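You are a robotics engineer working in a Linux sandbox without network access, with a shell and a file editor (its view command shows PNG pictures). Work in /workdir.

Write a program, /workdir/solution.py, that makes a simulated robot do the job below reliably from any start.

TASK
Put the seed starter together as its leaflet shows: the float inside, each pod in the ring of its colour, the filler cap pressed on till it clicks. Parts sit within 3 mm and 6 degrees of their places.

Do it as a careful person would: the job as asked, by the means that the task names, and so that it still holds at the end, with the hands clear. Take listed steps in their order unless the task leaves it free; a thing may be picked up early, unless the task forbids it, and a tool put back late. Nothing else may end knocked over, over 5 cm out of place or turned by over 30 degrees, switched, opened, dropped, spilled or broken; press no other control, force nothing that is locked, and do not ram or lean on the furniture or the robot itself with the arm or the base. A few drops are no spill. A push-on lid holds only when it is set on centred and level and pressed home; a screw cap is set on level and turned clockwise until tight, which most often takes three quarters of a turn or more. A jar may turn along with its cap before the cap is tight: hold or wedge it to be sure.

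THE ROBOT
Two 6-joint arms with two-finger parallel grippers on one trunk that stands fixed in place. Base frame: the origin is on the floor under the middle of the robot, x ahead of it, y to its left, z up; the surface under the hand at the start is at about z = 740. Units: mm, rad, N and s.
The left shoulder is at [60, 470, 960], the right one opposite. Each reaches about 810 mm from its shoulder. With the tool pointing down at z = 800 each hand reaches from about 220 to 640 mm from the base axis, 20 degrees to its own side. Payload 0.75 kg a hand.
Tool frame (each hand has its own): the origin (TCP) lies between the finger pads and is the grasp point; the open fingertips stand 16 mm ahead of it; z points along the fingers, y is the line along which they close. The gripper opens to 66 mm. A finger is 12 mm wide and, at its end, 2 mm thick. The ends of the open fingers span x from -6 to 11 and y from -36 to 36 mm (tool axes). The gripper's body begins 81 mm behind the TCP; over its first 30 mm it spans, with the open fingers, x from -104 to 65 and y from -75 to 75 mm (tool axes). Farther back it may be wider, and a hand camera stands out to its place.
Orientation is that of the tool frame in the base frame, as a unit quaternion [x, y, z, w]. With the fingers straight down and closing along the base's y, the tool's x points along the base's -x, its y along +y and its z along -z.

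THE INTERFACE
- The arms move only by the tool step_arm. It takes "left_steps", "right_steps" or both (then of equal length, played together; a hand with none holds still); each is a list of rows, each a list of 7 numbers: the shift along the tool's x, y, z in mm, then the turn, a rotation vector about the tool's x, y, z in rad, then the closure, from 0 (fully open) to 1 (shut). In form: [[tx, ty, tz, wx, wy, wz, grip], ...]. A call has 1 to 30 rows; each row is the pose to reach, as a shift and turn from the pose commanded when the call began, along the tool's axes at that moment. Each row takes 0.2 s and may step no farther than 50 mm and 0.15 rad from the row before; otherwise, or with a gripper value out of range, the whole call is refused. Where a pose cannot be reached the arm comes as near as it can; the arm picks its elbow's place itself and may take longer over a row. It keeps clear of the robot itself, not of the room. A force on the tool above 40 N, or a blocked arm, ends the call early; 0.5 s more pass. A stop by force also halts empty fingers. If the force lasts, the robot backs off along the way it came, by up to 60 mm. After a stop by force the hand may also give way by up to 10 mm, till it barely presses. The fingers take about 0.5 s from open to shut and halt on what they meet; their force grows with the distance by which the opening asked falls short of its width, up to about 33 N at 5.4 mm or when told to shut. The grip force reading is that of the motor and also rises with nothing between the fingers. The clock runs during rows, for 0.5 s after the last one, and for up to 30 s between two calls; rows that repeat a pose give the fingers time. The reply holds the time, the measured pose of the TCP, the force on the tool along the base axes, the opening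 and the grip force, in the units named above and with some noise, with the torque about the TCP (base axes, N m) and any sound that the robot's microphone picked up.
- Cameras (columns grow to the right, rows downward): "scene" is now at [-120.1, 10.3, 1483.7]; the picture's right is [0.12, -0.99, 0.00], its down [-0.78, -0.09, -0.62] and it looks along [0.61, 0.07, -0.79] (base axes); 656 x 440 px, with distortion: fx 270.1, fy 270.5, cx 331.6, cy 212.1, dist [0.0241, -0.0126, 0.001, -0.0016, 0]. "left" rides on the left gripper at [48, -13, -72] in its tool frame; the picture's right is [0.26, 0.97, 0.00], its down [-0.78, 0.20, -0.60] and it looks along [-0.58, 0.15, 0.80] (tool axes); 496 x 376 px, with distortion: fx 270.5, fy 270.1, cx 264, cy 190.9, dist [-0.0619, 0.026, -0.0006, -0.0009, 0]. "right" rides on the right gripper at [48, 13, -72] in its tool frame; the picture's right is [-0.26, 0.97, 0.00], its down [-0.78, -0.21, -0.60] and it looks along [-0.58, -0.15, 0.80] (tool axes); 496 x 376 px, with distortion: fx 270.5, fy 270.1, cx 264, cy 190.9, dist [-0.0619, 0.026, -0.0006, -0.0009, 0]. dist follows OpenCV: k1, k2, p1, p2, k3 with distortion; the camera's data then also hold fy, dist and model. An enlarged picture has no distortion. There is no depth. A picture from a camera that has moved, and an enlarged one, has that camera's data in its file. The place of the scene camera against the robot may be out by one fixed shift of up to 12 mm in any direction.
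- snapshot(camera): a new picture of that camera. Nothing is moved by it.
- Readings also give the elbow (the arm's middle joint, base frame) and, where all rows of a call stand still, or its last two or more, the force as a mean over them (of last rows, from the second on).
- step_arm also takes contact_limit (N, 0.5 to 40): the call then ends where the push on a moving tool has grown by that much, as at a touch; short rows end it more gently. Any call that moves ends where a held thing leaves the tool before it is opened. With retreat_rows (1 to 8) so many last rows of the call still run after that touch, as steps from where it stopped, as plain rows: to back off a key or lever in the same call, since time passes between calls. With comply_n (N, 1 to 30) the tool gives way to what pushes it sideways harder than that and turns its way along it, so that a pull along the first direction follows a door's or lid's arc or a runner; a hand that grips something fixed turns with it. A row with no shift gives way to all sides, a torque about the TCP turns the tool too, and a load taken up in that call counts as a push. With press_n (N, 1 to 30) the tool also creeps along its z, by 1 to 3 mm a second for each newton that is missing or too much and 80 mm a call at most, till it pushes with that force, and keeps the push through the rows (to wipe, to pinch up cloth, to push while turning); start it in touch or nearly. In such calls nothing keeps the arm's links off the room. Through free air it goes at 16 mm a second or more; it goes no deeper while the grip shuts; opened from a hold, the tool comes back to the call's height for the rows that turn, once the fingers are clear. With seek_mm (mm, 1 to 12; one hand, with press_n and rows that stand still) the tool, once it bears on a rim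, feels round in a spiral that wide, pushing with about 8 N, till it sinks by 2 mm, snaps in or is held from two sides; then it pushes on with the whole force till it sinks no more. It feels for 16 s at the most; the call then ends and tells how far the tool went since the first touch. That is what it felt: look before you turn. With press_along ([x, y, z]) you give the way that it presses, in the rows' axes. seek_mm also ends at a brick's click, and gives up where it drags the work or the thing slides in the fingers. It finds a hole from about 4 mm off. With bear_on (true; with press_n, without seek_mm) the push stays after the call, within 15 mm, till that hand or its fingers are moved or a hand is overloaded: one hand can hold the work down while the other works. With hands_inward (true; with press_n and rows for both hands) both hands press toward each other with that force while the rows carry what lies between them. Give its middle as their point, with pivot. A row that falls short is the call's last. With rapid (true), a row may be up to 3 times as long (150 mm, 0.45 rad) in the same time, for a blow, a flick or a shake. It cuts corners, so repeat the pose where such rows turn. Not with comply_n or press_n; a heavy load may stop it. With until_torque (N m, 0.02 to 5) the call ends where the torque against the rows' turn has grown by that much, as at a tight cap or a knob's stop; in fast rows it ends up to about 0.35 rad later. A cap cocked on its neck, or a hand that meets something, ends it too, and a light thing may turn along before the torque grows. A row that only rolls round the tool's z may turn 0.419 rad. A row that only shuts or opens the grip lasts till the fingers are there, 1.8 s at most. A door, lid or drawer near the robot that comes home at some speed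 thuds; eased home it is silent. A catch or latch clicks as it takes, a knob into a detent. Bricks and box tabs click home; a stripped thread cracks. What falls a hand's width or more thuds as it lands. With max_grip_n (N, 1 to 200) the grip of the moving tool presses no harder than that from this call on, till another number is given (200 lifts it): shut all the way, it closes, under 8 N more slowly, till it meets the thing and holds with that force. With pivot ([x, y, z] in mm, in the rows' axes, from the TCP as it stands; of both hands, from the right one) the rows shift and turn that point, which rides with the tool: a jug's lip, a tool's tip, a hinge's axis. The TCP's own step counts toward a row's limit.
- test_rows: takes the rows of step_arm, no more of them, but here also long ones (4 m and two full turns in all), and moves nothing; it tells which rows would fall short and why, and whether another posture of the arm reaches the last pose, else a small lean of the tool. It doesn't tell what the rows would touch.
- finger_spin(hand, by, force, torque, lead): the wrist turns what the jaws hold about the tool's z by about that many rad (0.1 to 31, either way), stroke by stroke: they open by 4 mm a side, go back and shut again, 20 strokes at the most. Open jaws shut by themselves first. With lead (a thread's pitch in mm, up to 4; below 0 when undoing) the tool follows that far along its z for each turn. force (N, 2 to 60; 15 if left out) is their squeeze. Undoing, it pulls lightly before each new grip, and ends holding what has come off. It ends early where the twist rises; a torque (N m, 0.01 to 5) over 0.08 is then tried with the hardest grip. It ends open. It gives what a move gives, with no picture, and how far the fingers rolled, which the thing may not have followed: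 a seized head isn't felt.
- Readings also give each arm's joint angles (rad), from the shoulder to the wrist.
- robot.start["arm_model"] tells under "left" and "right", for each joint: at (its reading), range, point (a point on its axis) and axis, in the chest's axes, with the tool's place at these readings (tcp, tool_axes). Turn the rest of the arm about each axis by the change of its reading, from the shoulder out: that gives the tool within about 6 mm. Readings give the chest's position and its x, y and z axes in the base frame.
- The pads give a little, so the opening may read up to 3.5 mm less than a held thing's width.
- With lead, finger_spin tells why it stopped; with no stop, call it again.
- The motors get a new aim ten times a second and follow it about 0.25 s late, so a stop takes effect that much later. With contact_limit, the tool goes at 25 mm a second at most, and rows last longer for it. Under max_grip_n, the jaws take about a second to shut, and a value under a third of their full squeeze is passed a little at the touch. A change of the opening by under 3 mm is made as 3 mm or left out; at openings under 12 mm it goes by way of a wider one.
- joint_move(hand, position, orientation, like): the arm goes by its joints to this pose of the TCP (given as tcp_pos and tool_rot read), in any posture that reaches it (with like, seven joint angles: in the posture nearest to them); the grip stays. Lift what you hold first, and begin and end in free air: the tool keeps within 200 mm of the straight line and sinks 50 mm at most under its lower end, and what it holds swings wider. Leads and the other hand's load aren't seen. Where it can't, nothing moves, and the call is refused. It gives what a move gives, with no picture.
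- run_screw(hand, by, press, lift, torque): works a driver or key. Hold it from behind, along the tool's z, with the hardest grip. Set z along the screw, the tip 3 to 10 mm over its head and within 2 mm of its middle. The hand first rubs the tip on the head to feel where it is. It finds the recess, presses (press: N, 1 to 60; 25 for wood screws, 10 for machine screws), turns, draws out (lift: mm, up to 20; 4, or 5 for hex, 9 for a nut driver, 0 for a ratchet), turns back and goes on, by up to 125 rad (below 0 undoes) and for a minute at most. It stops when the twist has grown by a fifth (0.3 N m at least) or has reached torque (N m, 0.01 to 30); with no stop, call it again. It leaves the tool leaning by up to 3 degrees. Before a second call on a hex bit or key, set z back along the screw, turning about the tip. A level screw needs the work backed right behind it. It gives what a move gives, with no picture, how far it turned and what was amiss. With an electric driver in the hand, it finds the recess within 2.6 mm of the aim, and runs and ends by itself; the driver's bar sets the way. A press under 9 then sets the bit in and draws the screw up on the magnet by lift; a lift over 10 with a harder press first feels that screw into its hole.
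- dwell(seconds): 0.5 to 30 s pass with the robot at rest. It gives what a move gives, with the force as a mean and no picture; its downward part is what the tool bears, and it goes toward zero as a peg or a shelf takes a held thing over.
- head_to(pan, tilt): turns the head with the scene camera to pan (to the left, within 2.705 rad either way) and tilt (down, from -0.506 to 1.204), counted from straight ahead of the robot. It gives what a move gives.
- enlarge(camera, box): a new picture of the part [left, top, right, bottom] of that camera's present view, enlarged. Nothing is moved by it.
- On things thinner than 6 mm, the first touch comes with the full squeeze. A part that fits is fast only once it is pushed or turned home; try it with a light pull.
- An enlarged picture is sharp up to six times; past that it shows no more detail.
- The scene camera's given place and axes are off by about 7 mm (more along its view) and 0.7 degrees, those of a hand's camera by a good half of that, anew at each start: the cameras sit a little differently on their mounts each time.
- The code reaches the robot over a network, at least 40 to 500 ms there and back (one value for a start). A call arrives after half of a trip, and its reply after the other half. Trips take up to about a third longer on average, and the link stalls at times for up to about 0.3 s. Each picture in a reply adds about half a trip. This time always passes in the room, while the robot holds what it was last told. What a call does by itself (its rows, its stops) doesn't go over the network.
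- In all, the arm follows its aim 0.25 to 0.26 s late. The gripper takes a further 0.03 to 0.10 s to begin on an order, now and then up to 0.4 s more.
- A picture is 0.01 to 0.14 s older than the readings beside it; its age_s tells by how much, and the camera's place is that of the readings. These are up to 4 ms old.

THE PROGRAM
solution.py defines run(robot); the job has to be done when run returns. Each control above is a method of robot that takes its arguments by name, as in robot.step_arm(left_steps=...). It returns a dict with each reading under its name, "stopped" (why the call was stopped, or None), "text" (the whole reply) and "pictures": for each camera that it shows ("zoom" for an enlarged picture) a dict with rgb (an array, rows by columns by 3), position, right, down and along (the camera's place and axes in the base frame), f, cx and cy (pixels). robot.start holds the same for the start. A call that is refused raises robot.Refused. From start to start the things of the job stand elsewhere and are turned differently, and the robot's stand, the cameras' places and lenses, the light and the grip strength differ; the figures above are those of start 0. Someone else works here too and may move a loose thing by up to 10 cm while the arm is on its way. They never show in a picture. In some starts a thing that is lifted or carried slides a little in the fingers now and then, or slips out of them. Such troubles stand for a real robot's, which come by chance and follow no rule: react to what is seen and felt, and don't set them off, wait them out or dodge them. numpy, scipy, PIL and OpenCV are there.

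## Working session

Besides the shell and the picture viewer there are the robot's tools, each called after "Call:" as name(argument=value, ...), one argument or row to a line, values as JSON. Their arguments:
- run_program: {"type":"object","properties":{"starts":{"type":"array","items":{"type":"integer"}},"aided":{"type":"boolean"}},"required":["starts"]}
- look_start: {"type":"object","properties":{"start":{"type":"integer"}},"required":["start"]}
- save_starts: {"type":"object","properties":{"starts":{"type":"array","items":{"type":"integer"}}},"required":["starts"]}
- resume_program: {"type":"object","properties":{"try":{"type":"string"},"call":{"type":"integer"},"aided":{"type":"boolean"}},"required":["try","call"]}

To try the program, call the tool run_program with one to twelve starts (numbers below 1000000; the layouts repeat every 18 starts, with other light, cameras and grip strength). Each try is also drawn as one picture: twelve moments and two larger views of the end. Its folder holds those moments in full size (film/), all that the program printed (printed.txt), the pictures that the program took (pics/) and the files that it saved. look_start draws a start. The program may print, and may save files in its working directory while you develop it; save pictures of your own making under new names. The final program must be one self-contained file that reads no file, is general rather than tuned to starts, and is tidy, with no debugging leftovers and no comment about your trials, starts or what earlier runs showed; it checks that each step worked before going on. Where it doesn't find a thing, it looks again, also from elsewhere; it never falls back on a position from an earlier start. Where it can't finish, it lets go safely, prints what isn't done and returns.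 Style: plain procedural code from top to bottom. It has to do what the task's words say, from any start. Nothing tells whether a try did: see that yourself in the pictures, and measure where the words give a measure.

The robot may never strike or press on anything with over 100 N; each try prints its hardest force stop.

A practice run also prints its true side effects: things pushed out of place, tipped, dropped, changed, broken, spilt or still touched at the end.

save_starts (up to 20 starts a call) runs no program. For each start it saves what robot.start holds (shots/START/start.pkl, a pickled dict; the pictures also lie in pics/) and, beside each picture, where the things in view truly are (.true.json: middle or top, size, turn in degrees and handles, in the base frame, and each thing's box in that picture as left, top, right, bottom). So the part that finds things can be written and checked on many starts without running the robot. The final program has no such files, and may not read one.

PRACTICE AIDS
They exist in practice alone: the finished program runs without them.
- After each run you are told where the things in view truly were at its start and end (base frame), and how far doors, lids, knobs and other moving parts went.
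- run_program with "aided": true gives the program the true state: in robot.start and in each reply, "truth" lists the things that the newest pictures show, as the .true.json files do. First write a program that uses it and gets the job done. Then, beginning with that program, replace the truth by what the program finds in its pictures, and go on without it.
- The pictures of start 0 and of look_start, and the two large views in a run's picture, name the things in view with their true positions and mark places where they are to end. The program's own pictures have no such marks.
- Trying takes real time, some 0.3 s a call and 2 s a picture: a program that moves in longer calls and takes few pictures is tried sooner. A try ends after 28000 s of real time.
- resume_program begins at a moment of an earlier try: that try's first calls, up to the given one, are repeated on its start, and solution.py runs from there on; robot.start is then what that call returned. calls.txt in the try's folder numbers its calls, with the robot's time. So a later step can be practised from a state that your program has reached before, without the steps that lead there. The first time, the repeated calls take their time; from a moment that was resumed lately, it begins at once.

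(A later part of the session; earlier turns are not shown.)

```bash
cd /workdir; cat src/40_parts.py src/50_views.py
```

```text
# ---------------------------------------------------------------- the parts (origin under the middle, x to the back)

TABLE = 740.0
COLOURS = ("red", "yellow", "blue")
RINGS = [(x, y) for x in (42, -42) for y in (103, 37, -29)]
TRAY_HOLES = [(x, y) for x in (34, -34) for y in (95, 27, -41)]


def block(x, half, z, corner, bevel, rim=None, lines=None, hides=True):
    """A box with rounded upright corners and bevelled edges."""
    profile = [(0, z[0]), (corner - bevel, z[0]), (corner, z[0] + bevel), (corner, z[1] - bevel),
               (corner - bevel, z[1]), (0, z[1])]
    return solid(profile, (x, 0, 0), (half[0] - corner, half[1] - corner), rim, lines, hides=hides)


def dark_patch(x, half, z):
    return solid([(0.2, z), (0.01, z)], (x, 0, 0.05), half, lines={1: ("light", 1)}, hides=False)


def shape_of(kind, colour=None, seated=False):
    if kind == "tank":
        wall = [(0, 0), (8.5, 0), (8.5, 84.5), (8, 85), (5.5, 85), (5.5, 4), (0, 4)]
        ledge = [(0, 70), (0.1, 70), (0.1, 75.3), (0, 75.3)]
        guide = [(15.2, 4), (19.6, 4), (19.6, 23.6), (15.2, 23.6), (15.2, 4)]
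        return [solid(wall, core=(76.5, 136.5), lines={3: ("light", -1), 4: ("light", 1)}),
                *[solid(ledge, (x, 0, 0), (2.9, 132), lines={2: ("light", -1)}) for x in (-79, 79)],
                solid(guide, (40, -100, 0), lines={2: ("light", -1), 3: ("light", 1)}),
                block(104, (19.5, 23.5), (0, 74.5), 3, 0.5, lines={4: ("light", -1)}),
                dark_patch(104, (8.7, 11.5), 74.5)]
    if kind == "deck":
        rings = [solid([(26.4, 6), (21.4, 6)], (x, y, 0.25), lines={0: (c, -1), 1: (c, 1)}, hides=False)
                 for (x, y), c in zip(RINGS, colour or ["light"] * 6)]
        return [block(0, (80, 140), (0, 6), 6, 0.6, "dark"), block(0, (6, 25), (6, 28), 2, 1),
                solid([(12, 6), (16, 6), (16, 18), (12, 18), (12, 6)], (-38, -100, 0))] + rings
    if kind == "lamp":
        return [block(0, (25.2, 120), (0, 21), 5.5, 1.8, "light"), block(55, (40, 14), (2.5, 21), 5.5, 1.8, "light"),
                block(104, (18.2, 18.4), (0, 26), 5.5, 1.8, "light"), dark_patch(0, (6.1, 100.3), 21),
                dark_patch(104, (5.3, 8.2), 26)]
    if kind == "tray":
        return [block(0, (60.3, 130.3), (0, 24), 10, 0.8, lines={4: ("any", -1)})]
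    if kind == "post":
        return [block(0, (8, 11), (0, 182), 0.3, 0.1, "any"),
                solid([(0, 182), (1.5, 182), (1.5, 203.5), (0.05, 206), (0, 206)], core=(3.5, 6.5), rim="any")]
    if kind == "pod":  # once it is seated, its outline is lost against the ring
        body = [(0, 0), (14.2, 0), (18.7, 45.6), (22, 45.6), (22, 59), (18.2, 59), (18.2, 63), (16.5, 66), (15, 66), (0, 66)]
        return [solid(body, rim=None if seated else colour, lines={8: (colour, 1)}),
                solid(body, lines={4: ("any", 1), 5: ("light", 1), 7: ("any", 1)}, hides=False, fine=True)]
    if kind == "dome":
        return [solid([(0, 2.7), (21.4, 2.7), (21.4, 21), (14, 30), (0, 30)], rim="pale"),
                solid([(0, 0), (21.4, 0), (21.4, 2.7), (0, 2.7)], rim="green", fine=True)]
    if kind == "cap":
        return [solid([(0, 0), (20.5, 0), (20.5, 13), (18.5, 15), (0, 15)], rim="teal")]
    return [solid([(0, 0), (12.5, 0), (14, 1.5), (14, 25), (12.8, 26.5), (6, 26.5), (6, 94), (3, 100), (0, 100)],
                  rim="orange")]


# Rough bodies for keeping clear: (x, y, half length in x, in y, corner radius, bottom, top).
BULK = {
    "tank": [(0, 0, 85, 145, 8, 0, 24), (104, 0, 20, 24, 3, 0, 75), *[(x, 0, 3, 145, 0, 24, 85) for x in (-82, 82)],
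             *[(0, y, 85, 3, 0, 24, 85) for y in (-142, 142)]],
    "deck": [(0, 0, 80, 140, 6, 0, 6), (0, 0, 6, 25, 2, 6, 28), (-38, -100, 16, 16, 16, 6, 18)],
    "lamp": [(0, 0, 25, 120, 5, 0, 21), (55, 0, 40, 14, 5, 2, 21), (104, 0, 18, 18, 5, 0, 26)],
    "tray": [(0, 0, 60, 130, 10, 0, 24)],
    "post": [(0, 0, 8, 11, 0, 0, 206)],
    "pod": [(0, 0, 17, 17, 17, 0, 46), (0, 0, 22, 22, 22, 46, 59), (0, 0, 17, 17, 17, 59, 77)],
    "dome": [(0, 0, 21.5, 21.5, 21.5, 0, 20), (0, 0, 17, 17, 17, 20, 31)],
    "cap": [(0, 0, 20.5, 20.5, 20.5, 0, 15)],
    "float": [(0, 0, 14, 14, 14, 0, 27), (0, 0, 6, 6, 6, 27, 100)],
}


def finger_edges(gap):
    """The edges of both fingers that their camera sees, in the tool's frame."""
    edges = []
    for side in (-1, 1):
        front, back, root, knuckle = np.array([(9.3, 0.5, 17.7), (-0.85, 0, 17.1), (-20.2, 5.3, -36.6),
                                               (17.5, 18.9, -24.5)]) * (1, side, 1) + (0, side * gap / 2, 0)
        edges += [wire(front, back, (0, -side, 1), "dark"), wire(back, root, (-1, -side, 0), "dark"),
                  wire(front, knuckle, (1, side, 1), "dark")]
    return edges


def gripper_pieces(gap):
    """Corners of the convex pieces of a gripper in the tool's frame: two fingers, then the body."""
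    finger = np.array([(10, 0, 17.7), (-1.5, 0, 17.7), (10, 2.5, 16), (-1.5, 2.5, 16), (-25, 6, -50), (-22, 26, -50),
                       (20, 24, -35), (15, 6, -37), (24, 26, -47), (24, 7, -56), (24, 28, -56)], float)
    fingers = [finger * (1, side, 1) + (0, side * gap / 2, 0) for side in (-1, 1)]
    box = np.array([(x, y, z) for x in (0, 1) for y in (0, 1) for z in (0, 1)])
    return fingers + [low + box * np.subtract(high, low) for low, high in
                      [((-28, -gap / 2 - 30, -85), (28, gap / 2 + 30, -50)), ((-104, -75, -111), (65, 75, -81)),
                       ((30, -28, -100), (68, 28, -64)), ((-45, -45, -230), (45, 45, -111))]]


# ---------------------------------------------------------------- taking pictures

SCENE = {}
PARK = np.array([0, 0.1, 1.5, 0, 1.45, 0])


def cover_arms(view, own=None):
    """Marks what the grippers and arms hide."""
    cover = np.zeros(view["image"].shape[:2], np.uint8)
    cube = np.array([(x, y, z) for x in (-1, 1) for y in (-1, 1) for z in (-1, 1)])
    for hand in HANDS:
        held = ARM[hand]["held"]
        gap = ARM[hand]["width"] if held else ARM[hand]["gap"]
        pieces = [apply(tool(hand), piece) for piece in gripper_pieces(gap)[:2 if hand == own else None]]
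        if own is None:
            q = ARM[hand]["q"]
            links = [SHOULDER[hand], SHOULDER[hand] + rz(q[0]) @ ry(q[1]) @ UPPER_ARM, apply(tool(hand), (0, 0, -HAND))]
            pieces += [np.vstack([a + 35 * cube, b + 35 * cube]) for a, b in zip(links, links[1:])]
        for piece in pieces:
            local = apply(inv(view["T"]), piece)
            if local[:, 2].min() > 3:
                pixels = to_pixels(view, local)
                cv2.fillConvexPoly(cover, cv2.convexHull(np.round(pixels).astype(np.int32)), 1)
    view["cover"] = cv2.dilate(cover, np.ones((7, 7), np.uint8))
    return view


def scene_box(robot, centre, width):
    """An enlarged picture of the scene camera, round a pixel of its whole picture."""
    size = np.array(SCENE["whole"]["image"].shape[1::-1])
    half = size * np.clip(width / size[0], 1 / 6, 1) / 2
    centre = np.clip(centre, half, size - half)
    box = [int(value) for value in (*(centre - half), *(centre + half))]
    view = make_view(robot.enlarge(camera="scene", box=box)["pictures"]["zoom"])
    view["T"] = SCENE["fix"] @ view["T"]
    return cover_arms(view)


def zoom(robot, point, span=300):
    """An enlarged picture of the scene camera, span mm wide, round a point."""
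    whole = SCENE["whole"]
    return scene_box(robot, project(whole, point), span * whole["f"][0] / apply(inv(whole["T"]), point)[2])


def overview(robot):
    """The whole table from enlarged pictures, redrawn as if the scene camera looked straight down."""
    whole = SCENE["whole"]
    eye = whole["T"][:3, 3]
    view = dict(T=pose(eye, [[0, -1, 0], [-1, 0, 0], [0, 0, -1]]), f=np.full(2, eye[2] - TABLE), dist=[0] * 5,
                centre=np.array([680 - eye[1], 980 - eye[0]]))
    x, y = np.meshgrid(980 - np.arange(800.0), 680 - np.arange(1360.0), indexing="ij")
    ground = np.stack([x, y, np.full(x.shape, TABLE)], axis=-1)
    image, hidden = np.zeros(x.shape + (3,), np.float32), np.ones(x.shape, np.uint8)
    best = np.zeros(x.shape)
    corners = project(whole, [(190, 560, TABLE), (190, -560, TABLE), (980, 0, TABLE)])
    low, high = corners.min(axis=0), corners.max(axis=0)
    for row, count in ((0.26, 3), (0.74, 3)):
        for column in (np.arange(count) + 0.5) / count:
            tile = scene_box(robot, low + (high - low) * (column, row), 1.08 * (high - low)[0] / count)
            pixels = project(tile, ground.reshape(-1, 3)).reshape(x.shape + (2,))
            margin = np.minimum(pixels, np.array(tile["image"].shape[1::-1]) - 1 - pixels).min(axis=-1)
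            better = margin > best
            image[better] = sample(tile["image"], pixels)[better]
            hidden[better] = sample(tile["cover"], pixels)[better]
            best = np.maximum(best, margin)
    return dict(view, image=image, cover=hidden)


def hand_view(robot, hand):
    view = make_view(robot.snapshot(camera=hand)["pictures"][hand])
    view["T"] = tool(hand) @ ARM[hand]["mount"]
    return cover_arms(view, hand)


def find_mount(robot, hand):
    """Finds how the hand's camera sits on the gripper, from the edges of the open fingers. The lightest of all
    pictures so far is kept for each pixel, so that only the fingers stay dark."""
    view = make_view(robot.snapshot(camera=hand)["pictures"][hand])
    view["image"] = ARM[hand]["backdrop"] = np.maximum(view["image"], ARM[hand]["backdrop"])
    view["T"] = inv(ARM[hand]["read"]) @ view["T"]
    fingers = [(finger_edges(ARM[hand]["gap"]), pose())]
    edges = edges_in_view(view, fingers, pose(), pitch=10)
    _, normals = edge_pixels(view, pose(), edges)
    shifts = np.stack(np.meshgrid(*[np.arange(-16, 17, 2.0)] * 3), axis=-1).reshape(-1, 1, 3)
    pixels = project(view, (edges[0] + shifts).reshape(-1, 3)).reshape(len(shifts), -1, 2)
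    light = np.clip(cv2.GaussianBlur(view["image"].max(axis=-1), (0, 0), 1.5), 30, 130) / 100
    score = (sample(light, pixels + 4 * normals) - sample(light, pixels - 4 * normals)).mean(axis=1)
    best = max((fit(view, fingers, pose(shift[0]), [5, 5, 5, 0.4, 0.4, 0.4], spreads=(6, 4, 3, 2, 1, 1))
                for shift in shifts[np.argsort(-score)[:8]]), key=lambda found: found["share"])
    ARM[hand]["mount"] = inv(best["T"]) @ view["T"]
    note("mount", hand, best["share"], best["strength"], difference(best["T"], pose()) / DEGREES)  #D
    return best["share"] > 0.95


def go_to_joints(robot, hand, stations):
    """Goes through the given joint angles at travelling speed."""
    stations = np.array([ARM[hand]["q"], *stations])
    fine = np.vstack([np.linspace(a, b, 12)[:-1] for a, b in zip(stations, stations[1:])] + [stations[-1]])
    tips = np.array([forward(hand, q)[:3, 3] for q in fine])
    rows = np.maximum(np.linalg.norm(np.diff(tips, axis=0), axis=1) / 34,
                      np.abs(np.diff(fine, axis=0) / [1, 1, 1, 1.3, 1.3, 1.3]).max(axis=1) / 0.075)
    rows = np.r_[0, np.cumsum(rows + 1e-6)]
    marks = eased(int(rows[-1]) + 2) * rows[-1]
    follow(robot, hand, np.stack([np.interp(marks, rows, column) for column in fine.T], axis=1))


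def begin(robot):
    """Opens the hands, parks the arms, points the head and gets to know the hands' cameras."""
    for hand in HANDS:
        ARM[hand] = dict(shift=np.zeros(3), twist=np.eye(3), lag=JOINT_LAG.copy(), held=None, backdrop=0,
                         clicked=False)
        ARM[hand]["seen at"] = pose()
    for hand in HANDS:
        take_command(robot, hand, robot.start)
    for hand, inward in zip(HANDS, (-1, 1)):
        set_jaws(robot, hand, 66)
        find_mount(robot, hand)
        for turn in (0, 0.3, 0.6):
            go_to_joints(robot, hand, [PARK + (inward * turn, 0, 0, 0, 0, 0)])
            if find_mount(robot, hand):
                break
        if turn:
            go_to_joints(robot, hand, [PARK])
    take_in(robot.head_to(pan=0, tilt=0.85))
    SCENE.update(whole=make_view(robot.snapshot(camera="scene")["pictures"]["scene"]), fix=pose())
```

```bash
cd /workdir; cat src/60_world.py src/70_moves.py
```

```text
# ---------------------------------------------------------------- where the things are

THINGS = []
KIT = [("tank", None), ("deck", None), ("tray", None), ("post", None), ("lamp", None), ("float", None), ("cap", None),
       *[("pod", colour) for colour in COLOURS * 2], *[("dome", None)] * 6]
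ROUND = ("float", "cap", "pod", "dome")
SEEN = dict(tank=0.5, deck=0.55, lamp=0.55, tray=0.7, post=0.5, float=0.55, cap=0.55, pod=0.5, dome=0.55)
STANDING = [10, 10, 0.7, 0.4, 0.4, 4]
LOOSE = [8, 8, 8, 10, 10, 10]
WIDE = (8, 5, 3, 2, 1.5, 1, 1)


def one(kind):
    return next(thing for thing in THINGS if thing["kind"] == kind)


def name_of(thing):
    return f"{thing['colour']} pod" if thing["kind"] == "pod" else thing["kind"]


def known(*but):
    return [thing for thing in THINGS if thing["T"] is not None and not any(thing is other for other in but)]


def shapes(things, frame=np.eye(4)):
    return [(thing["shape"], inv(frame) @ thing["T"]) for thing in things]


def load_of(base):
    """A thing with all that sits in or on it."""
    return [base] + [part for thing in THINGS if thing["on"] is base for part in load_of(thing)]


def assembly():
    return load_of(one("tank"))


def places(thing):
    """The free places of a part in the seed starter: (the thing that takes it, its pose there)."""
    kind, tank, deck, post = thing["kind"], one("tank"), one("deck"), one("post")
    spots = []
    if kind in ("float", "deck", "post"):
        spots = [(tank, {"float": (40, -100, 8), "deck": (0, 0, 77), "post": (104, 0, 40)}[kind])]
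    elif kind == "cap" and deck["on"]:
        spots = [(deck, (-38, -100, 6.5))]
    elif kind == "pod" and deck["on"]:
        spots = [(deck, (x, y, -39.6)) for (x, y), colour in zip(RINGS, deck["colour"]) if colour == thing["colour"]]
    elif kind == "dome":
        spots = [(pod, (0, 0, 59)) for pod in known() if pod["kind"] == "pod" and pod["on"]]
    elif kind == "lamp" and post["on"]:
        spots = [(post, (-104, 0, 182))]
    spots = [(base, base["T"] @ pose(spot)) for base, spot in spots]
    taken = [other["T"][:3, 3] for other in known(thing) if other["kind"] == kind and other["on"]]
    return [(base, T) for base, T in spots if all(norm(T[:3, 3] - p) > 20 for p in taken)]


def misfit(thing, T, place):
    """How far a part at T is from a place: sideways and upward in mm, and its turn in degrees."""
    step = difference(inv(place) @ T, pose())
    turn = lean_of(inv(place) @ T) if thing["kind"] in ROUND else norm(step[3:])
    return norm(step[:2]), step[2], np.degrees(turn)


def distance(points, things):
    """The least distance of points from the rough bodies of things."""
    least = np.inf
    for thing in things:
        x, y, z = apply(inv(thing["T"]), points).T
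        for cx, cy, hx, hy, r, low, high in BULK[thing["kind"]]:
            dx, dy = np.abs(x - cx) - hx + r, np.abs(y - cy) - hy + r
            side = np.hypot(np.maximum(dx, 0), np.maximum(dy, 0)) + np.minimum(np.maximum(dx, dy), 0) - r
            up = np.maximum(low - z, z - high)
            least = min(least, np.where((side > 0) & (up > 0), np.hypot(side, up), np.maximum(side, up)).min())
    return least


def skin(kind):
    """Points all over the rough body of a kind of thing."""
    points = []
    for x, y, hx, hy, r, low, high in BULK[kind]:
        base, way = outline(np.array([hx - r, hy - r], float), r, 12)
        for z in np.linspace(low, high, int((high - low) / 15) + 2):
            points += [np.c_[base + way * r + (x, y), np.full(len(way), z)], [(x, y, z)]]
        grid = np.mgrid[-1:1:(hx // 10 + 1) * 1j, -1:1:(hy // 10 + 1) * 1j].reshape(2, -1).T
        points.append(np.c_[grid * (hx - r, hy - r) + (x, y), np.full(len(grid), low)])
    return np.vstack(points)


def edge_maps(view, colour):
    """Two maps at a third of the size that tell the direction of edges of a colour."""
    if colour not in view.setdefault("maps", {}):
        small = cv2.resize(view["image"], None, fx=1 / 3, fy=1 / 3, interpolation=cv2.INTER_AREA)
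        value = np.log(small + 15) / 0.4 if colour == "any" else likeness(small, colour)[..., None]
        gy, gx = np.gradient(np.atleast_3d(cv2.GaussianBlur(value.astype(np.float32), (0, 0), 0.9)), axis=(0, 1))
        size = np.sqrt(np.mean(gx * gx + gy * gy, axis=-1)) + 0.05
        if colour == "any":
            view["maps"][colour] = [np.mean(m, axis=-1) / size ** 2 for m in (gx * gx - gy * gy, 2 * gx * gy)]
        else:
            view["maps"][colour] = [-g[..., 0] / size for g in (gx, gy)]
    return view["maps"][colour]


def likely_poses(view, shape, attitudes, cell, area=((200, 760), (-520, 560))):
    """Searches an overview for a shape in the given attitudes (poses over the origin). Best first."""
    found = []
    blank = dict(view, cover=None)
    counts = [max(1, round((high - low) / cell)) for low, high in area]
    half = np.array([(high - low) / count / 2 for (low, high), count in zip(area, counts)])
    for index in np.ndindex(*counts):
        middle = np.array(area)[:, 0] + (2 * np.array(index) + 1) * half
        for attitude in attitudes:
            T = shifted(attitude, (*middle, 0))
            edges = edges_in_view(blank, [(shape, pose())], T)
            if len(edges[0]) < 12:
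                continue
            pixels, normals = edge_pixels(view, T, edges)
            level = apply(T, edges[0])[:, 2].mean()
            scale = view["f"][0] / (view["T"][2, 3] - level) / 3
            reach = (half[::-1] * scale).astype(int) + 2
            spots = np.round((pixels - 1) / 3).astype(int)
            low, high = spots.min(axis=0), spots.max(axis=0) + 1
            score = 0
            for colour in set(edges[3]):
                pick = edges[3] == colour
                nx, ny = normals[pick].T
                weights = (nx * nx - ny * ny, 2 * nx * ny) if colour == "any" else (nx, ny)
                for image, weight in zip(edge_maps(view, colour), weights):
                    stamp = np.zeros((high - low)[::-1], np.float32)
                    np.add.at(stamp, tuple((spots[pick] - low).T[::-1]), weight / len(spots))
                    patch = cv2.getRectSubPix(image, tuple(map(int, high - low + 2 * reach)),
                                              tuple(map(float, (low + high - 1) / 2)))
                    score = score + cv2.matchTemplate(patch, stamp, cv2.TM_CCORR)
            for row, column in np.argwhere((score >= cv2.dilate(score, np.ones((9, 9)))) & (score > 0.15)):
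                found.append((score[row, column], shifted(T, np.r_[reach[::-1] - (row, column), 0] / scale)))
    return [T for _, T in sorted(found, key=lambda pair: -pair[0])]


def fit_thing(view, thing, T, sigma, search=0.0, **options):
    found = fit(view, [(thing["shape"], pose())], T, sigma, shapes(known(thing)), search, **options)
    found["good"] = found["share"] > SEEN[thing["kind"]] and found["count"] > 10
    return found


def claim(view, thing, guesses, sigma, search, tries=4, within=()):
    """Fits a thing at the first few guesses that no other thing fills, but for those that it sits within,
    and adopts the best fit if it is good."""
    results, tried, body = [], [], skin(thing["kind"])
    for T in guesses:
        if len(tried) < tries and all(norm(difference(T, other) / DEGREES) > 9 for other in tried) \
                and distance(apply(T, body), known(thing, *within)) > -9:
            tried.append(T)
            results.append(fit_thing(view, thing, T, sigma, search, spreads=WIDE))
            if results[-1]["good"] and results[-1]["share"] > 0.85:
                break
    results = [found for found in results if found["good"]]
    if results:
        best = max(results, key=lambda found: found["strength"] * found["count"] ** 0.5)
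        thing["T"] = best["T"]
        note("found", name_of(thing), best["T"][:3, 3], np.degrees(yaw_of(best["T"])), best["share"], best["count"], best["strength"])  #D
    return bool(results)


def read_rings(view):
    """Reads the colours of the deck's rings."""
    deck = one("deck")
    turn = np.linspace(0, 2 * np.pi, 40)
    circles = np.array([np.c_[x + 24 * np.cos(turn), y + 24 * np.sin(turn), np.full(40, 6)] for x, y in RINGS])
    rgb = sample(view["image"], project(view, apply(deck["T"], circles.reshape(-1, 3))).reshape(6, 40, 2))
    votes = np.array([likeness(rgb, colour).mean(axis=1) for colour in COLOURS * 2])
    deck["colour"] = [COLOURS[k % 3] for k in linear_sum_assignment(-votes.T)[1]]
    deck["shape"] = shape_of("deck", deck["colour"])
    note("rings", deck["colour"])  #D


def level_scene(robot, things):
    """Corrects the scene camera's given pose, so that things which stand on the table come out level on it."""
    eye = SCENE["whole"]["T"][:3, 3]
    sure, pull = np.diag(1 / (np.array([7, 7, 8, 0.7, 0.7, 0.7]) * DEGREES) ** 2), np.zeros(6)
    for thing in things:
        view = zoom(robot, thing["T"][:3, 3] + (0, 0, 30), 380)
        found = fit_thing(view, thing, thing["T"], [9, 9, 9, 1, 1, 2], 6, spreads=WIDE)
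        if found["good"]:
            thing["T"] = found["T"]
            effect = np.eye(6)
            effect[:3, 3:] = np.cross(np.eye(3), found["T"][:3, 3] - eye).T
            level = pose((*found["T"][:2, 3], TABLE), rz(yaw_of(found["T"])))
            weight = effect[2:5].T @ np.linalg.inv(np.linalg.inv(found["sure"])[2:5, 2:5])
            sure += weight @ effect[2:5]
            pull += weight @ difference(level, found["T"])[2:5]
    step = np.linalg.solve(sure, pull)
    SCENE["fix"] = nudged(pose(eye), step) @ pose(-eye)
    SCENE["whole"]["T"] = SCENE["fix"] @ SCENE["whole"]["T"]
    for thing in known():
        thing["T"] = SCENE["fix"] @ thing["T"]
    note("level", step / DEGREES)  #D


def upright(kind, z=TABLE, widest=48):
    return [pose((0, 0, z), rz(a)) for a in np.radians([0] if kind in ROUND else np.arange(-widest, widest + 1, 3))]


def seek(view, thing):
    """Looks for a thing where it belongs, then in the tray, then anywhere on the table."""
    kind, tray = thing["kind"], one("tray")
    for base, place in places(thing) if one("tank")["T"] is not None else []:
        if claim(view, thing, [place], [1.5, 1.5, 1, 1, 1, 1], 0, within=assembly()):
            thing["on"] = base
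            return True
    if kind in ("pod", "post") and tray["T"] is not None:
        holes = [(x, y, 7) for x, y in TRAY_HOLES] if kind == "pod" else [(19.5, -105, 4)]
        if claim(view, thing, [tray["T"] @ pose(hole) for hole in holes], [3, 3, 1, 1, 1, 1], 4, 6, [tray]):
            return True
    for widest in (48, 180)[:1 if kind in ROUND else 2] if kind != "post" else []:
        guesses = likely_poses(view, thing["shape"], upright(kind, widest=widest), 240 if kind in ROUND else 1200)
        if claim(view, thing, guesses, STANDING if SCENE["level"] else [10, 10, 10, 1, 1, 4], 5, 6 if kind in ROUND else 20):
            return True
    return False


def first_survey(robot):
    """Finds the tank and the deck, levels the scene camera by them, and then finds the rest."""
    THINGS[:] = [dict(kind=kind, colour=colour, shape=shape_of(kind, colour), T=None, on=None) for kind, colour in KIT]
    SCENE["level"] = False
    view = overview(robot)
    standing = [thing for thing in (one("tank"), one("deck")) if seek(view, thing) and not thing["on"]]
    eye = view["T"]
    level_scene(robot, standing)
    SCENE["level"] = True
    view["T"] = SCENE["fix"] @ eye
    if one("deck")["T"] is not None:
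        read_rings(view)
    for thing in THINGS:
        if thing["T"] is None:
            seek(view, thing)
    return view



def move_along(things, motion):
    for thing in things:
        thing["T"] = motion @ thing["T"]


def refit_assembly(view, search):
    """Finds the tank, with what is in it, near its last place."""
    parts, T = assembly(), one("tank")["T"]
    group, others = shapes(parts, T), shapes(known(*parts))
    still = fit(view, group, T, [0.3, 0.3, 0.1, 0.05, 0.05, 0.1], others, spreads=(1,))
    moved = fit(view, group, T, [10, 10, 0.3, 0.1, 0.1, 4], others, search, WIDE)
    found = moved if moved["strength"] > 1.05 * still["strength"] else still
    note("assembly", difference(moved["T"], T) / DEGREES, still["share"], moved["share"], found is moved)  #D
    if found["share"] > 0.35:
        move_along(parts, found["T"] @ inv(T))
    return found["share"] > 0.35


def survey(robot):
    """Checks that everything is where it was, and looks for what is not."""
    view = overview(robot)
    tank = one("tank")
    if not refit_assembly(view, 15):
        parts, before = assembly()[1:], tank["T"]
        if seek(view, tank):
            move_along(parts, tank["T"] @ inv(before))
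    for thing in known(*assembly()):
        found = fit_thing(view, thing, thing["T"], [2, 2, 0.5, 0.5, 0.5, 1])
        if found["good"]:
            thing["T"] = found["T"]
        elif found["visible"] > 14:
            note("lost", name_of(thing), found["share"])  #D
            thing["T"] = None
    for thing in THINGS:
        if thing["T"] is None:
            seek(view, thing)


# ---------------------------------------------------------------- moving clear of things

PINCH = np.array([3.5, 0, 12])  # where the fingertips meet a thing, in the tool's frame


def hand_points(gap):
    """Points all over a gripper, in the tool's frame."""
    along = np.linspace(0, 1, 7)[:, None, None, None]
    points = np.vstack([(piece + along * (piece[:, None] - piece)).reshape(-1, 3) for piece in gripper_pieces(gap)])
    cells = np.round(points / np.where(points[:, 2:] > -40, 4, 12))
    return points[np.unique(np.c_[cells, points[:, 2] > -40], axis=0, return_index=True)[1]]


def clearance(points, T, things):
    """How far points that ride with the tool at T stay from the things, the table and the robot's own plate."""
    points = apply(T, points)
    near = [thing for thing in things if norm(thing["T"][:2, 3] - T[:2, 3]) < (260 if thing["kind"] in ROUND else 400)]
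    return min(distance(points, near), points[:, 2].min() - TABLE,
               np.maximum(points[:, 0] - 175, points[:, 2] - 836).min())


def raised(hand, T, height):
    """The pose lifted to a height, and drawn in toward the shoulder as far as the arm's reach needs."""
    T = shifted(T, (0, 0, max(height - T[2, 3], 0)))
    inward = unit((SHOULDER[hand] - T[:3, 3]) * (1, 1, 0))
    return min((shifted(T, inward * way) for way in range(0, 240, 15)), key=lambda P: max(strain(hand, P), 0.98))


def travel(robot, hand, goal):
    """Takes the tool to a true pose, by the lowest way that keeps it and its load clear."""
    arm, start = ARM[hand], tool(hand)
    points, things = hand_points(arm["gap"]), known(arm["held"])
    if arm["held"]:
        points = np.vstack([points, apply(arm["hold"], skin(arm["held"]["kind"]))])
    ends = [(T[:3, 3], clearance(points, T, things)) for T in (start, goal)]
    routes = []
    for height in np.arange(min(start[2, 3], goal[2, 3]), 1160, 30):
        stations = [joints(hand, T)[0] for T in (start, raised(hand, start, height), raised(hand, goal, height), goal)]
        spare = 0
        for a, b in zip(stations, stations[1:]):
            for q in np.linspace(a, b, int(np.abs(b - a).max() / 0.04) + 2)[1:]:
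                T = true_pose(hand, forward(hand, q))
                need = min(25, *[room - 2 + 0.3 * norm(T[:3, 3] - end) for end, room in ends])
                spare = min(spare, clearance(points, T, things) - need)
        routes.append((spare, stations[1:]))
        if spare > -3:
            break
    spare, stations = max(routes, key=lambda route: route[0])
    note("travel", hand, goal[:3, 3], "height", height, "spare", spare, [round(room) for _, room in ends])  #D
    go_to_joints(robot, hand, stations)


def parked(hand):
    return np.abs(ARM[hand]["q"] - PARK).max() < 0.08


def park(robot, hand):
    if not parked(hand):
        travel(robot, hand, true_pose(hand, forward(hand, PARK)))


def watch(robot, hand, point, busy):
    """Brings a free hand to where its camera shows a point from the side, well off the busy points."""
    points, busy, options = hand_points(66), cKDTree(busy), []
    for lean in (10, 20, 30):
        for way in range(170, 330, 20):
            R = rz(-np.sign(SHOULDER[hand][1]) * np.pi / 2) @ ry(-np.radians(lean)) @ np.diag([-1, 1, -1])
            T = pose(point, R) @ pose(-apply(ARM[hand]["mount"], (0, 0, way)))
            room = min(clearance(points, T, known()) + 15, busy.query(apply(T, points))[0].min())
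            if strain(hand, T) < 0.9 and room > 45:
                options.append((way - lean, T))
    note("watch", [(c, T[:3, 3]) for c, T in sorted(options, key=lambda option: option[0])[:1]])  #D
    if options:
        ARM[hand]["grip"] = 0.0
        travel(robot, hand, min(options, key=lambda option: option[0])[1])


# ---------------------------------------------------------------- looking from the hand


def locate(robot, hand):
    """Takes a picture with the hand's camera, and corrects the tool's pose by the known things in it."""
    view, held, T = hand_view(robot, hand), ARM[hand]["held"], tool(hand)
    if doubt(hand)[0] < 3:
        return view
    centre = pose(apply(T, (0, 0, 60)))
    group, others = shapes(known(held), centre), shapes([held] if held else [])
    results = []
    for search, rise, roll in ((0, 0, 0), (18, 0, 0), (0, 8, 0), (0, -8, 0), (18, 0, 4), (18, 0, -4)):
        guess = nudged(centre, np.r_[0, 0, rise, T[:3, 2] * np.radians(roll)])
        results.append(fit(view, group, guess, doubt(hand), others, search, (10, 7, 5, 3, 2, 2)))
        if results[-1]["share"] > 0.7 and results[-1]["count"] > 200:
            break
    best = max(results, key=lambda found: found["share"] * found["strength"])
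    note("locate", len(results), difference(centre, best["T"]) / DEGREES, best["share"], best["count"])  #D
    if best["share"] > 0.45 and best["count"] > 60:
        correct(hand, centre @ inv(best["T"]) @ T)
        ARM[hand]["seen at"] = shifted(ARM[hand]["read"], (0, 0, 50))
        view["T"] = tool(hand) @ ARM[hand]["mount"]
    return view


def motions(steps, centre):
    return [nudged(centre, step) @ inv(centre) for step in steps]


def look_at(robot, hand, thing):
    """Finds a standing thing and the tool against each other."""
    view = locate(robot, hand)
    parts = assembly() if thing["kind"] == "tank" else [thing]
    centre, rest = thing["T"], known(*parts)
    found = fit(view, shapes(parts, centre), centre, [3, 3, 2, 1, 1, 1], shapes(rest))
    if found["share"] < 0.6:
        found = max(found, fit(view, shapes(parts, centre), centre, [8, 8, 1, 0.5, 0.5, 3], shapes(rest), 12, WIDE),
                    key=lambda found: found["share"])
    sights = [(view, shapes(parts, centre), shapes(rest), (-1, 1)), (view, shapes(rest, centre), shapes(parts), (-1, 0))]
    beliefs = [belief_of(doubt(hand), tool(hand), centre), belief_of([4, 4, 1, 0.5, 0.5, 2], centre, centre)]
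    steps, _, scores = adjust(sights, centre, beliefs, [np.zeros(6), difference(found["T"], centre)], (2.5, 2, 1.5, 1.5))
    note("look_at", name_of(thing), *(steps / DEGREES), [(round(s["share"], 2), s["count"]) for s in scores])  #D
    keep_picture(view, hand)  #D
    if scores[0]["share"] < 0.45:
        raise Setback(f"the {name_of(thing)} is not where it was")
    tool_motion, motion = motions(steps, centre)
    correct(hand, tool_motion @ tool(hand))
    move_along(parts, motion)
    keep_picture(view, hand)  #D


PLAY = dict(tank=[0.01] * 6, deck=[1, 1, 0.3, 0.1, 0.1, 0.4], pod=[1, 1, 0.4, 0.7, 0.7, 0.1], post=[0.5, 0.5, 1, 0.6, 0.6, 1])


def likeliest_slide(view, thing, grip, belief):
    """The step by which a held thing has slid or swung between the fingers, as their camera shows it."""
    sight, results = (view, shapes([thing], thing["T"]), (), [1]), []
    for rise, swing in ((0, 0), (-6, 0), (6, 0), (-12, 0), (12, 0), (0, 8), (0, -8)):
        guess = nudged(grip, np.r_[0, 0, rise, grip[:3, 1] * np.radians(swing)]) @ inv(grip) @ thing["T"]
        steps, _, (score,) = adjust([sight], thing["T"], [belief], [difference(guess, thing["T"])], (5, 3, 2, 1.5, 1))
        results.append((score["strength"] * (1 - 0.002 * np.sqrt(steps[0] @ belief @ steps[0]) ** 2), steps[0]))
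    note("  slides", [round(r[0], 2) for r in results])  #D
    return max(results, key=lambda result: result[0])[1]


def observe(robot, hand, base):
    """Finds the held thing, the tool and the part that is to take it against each other: from that hand, from the
    head, and from the other hand if it is watching."""
    arm, helper = ARM[hand], OTHER[hand]
    thing, parts, seat = arm["held"], assembly(), load_of(base)
    rest = [part for part in parts if not any(part is other for other in seat)]
    scene = zoom(robot, (thing["T"][:3, 3] + one("tank")["T"][:3, 3] + (0, 0, 110)) / 2, 420)
    if not refit_assembly(scene, 10):
        raise Setback("the tank is not where it was")
    by_tool, by_slide, by_tank, by_play, by_helper = np.eye(5)
    eyes = [(locate(robot, hand), by_tool), (scene, 0)]
    if not parked(helper):
        eyes.append((locate(robot, helper), by_helper))
    centre, grip = thing["T"], tool(hand) @ pose(PINCH)
    beliefs = [belief_of(doubt(hand), grip, centre), belief_of([3, 1, 3, 2, 5, 2], grip, centre),
               belief_of([0.5, 0.5, 0.2, 0.1, 0.1, 0.2], one("tank")["T"], centre),
               belief_of(PLAY[base["kind"]], base["T"], centre), belief_of(doubt(helper), tool(helper), centre)]
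    sights = [(view, shapes(things, centre), shapes(known(*things)), moves - eye_moves)
              for things, moves in (([thing], by_tool + by_slide), (seat, by_tank + by_play), (rest, by_tank))
              for view, eye_moves in eyes]
    steps = np.outer(by_slide, likeliest_slide(eyes[0][0], thing, grip, beliefs[1]))
    steps, sure, scores = adjust(sights, centre, beliefs, steps, WIDE)
    tool_motion, slide, motion, play_motion, helper_motion = motions(steps, centre)
    arm["hold"] = inv(tool(hand)) @ slide @ centre
    correct(hand, tool_motion @ tool(hand))
    if not parked(helper):
        correct(helper, helper_motion @ tool(helper))
        keep_picture(eyes[2][0], helper)  #D
    move_along(seat, play_motion)
    move_along(parts, motion)
    between = np.kron([1, 1, -1, -1, 0], np.eye(6))  #D
    note("observe", *(steps[:4] / DEGREES), [(round(s["share"], 2), s["count"]) for s in scores], "sd", np.sqrt(np.diag(between @ np.linalg.inv(sure) @ between.T)) / DEGREES)  #D
    keep_picture(eyes[0][0], hand), keep_picture(scene)  #D
    if max(score["share"] for score in scores[:len(eyes)]) < 0.4:
        raise Setback(f"the {name_of(thing)} is not seen in the hand")
```

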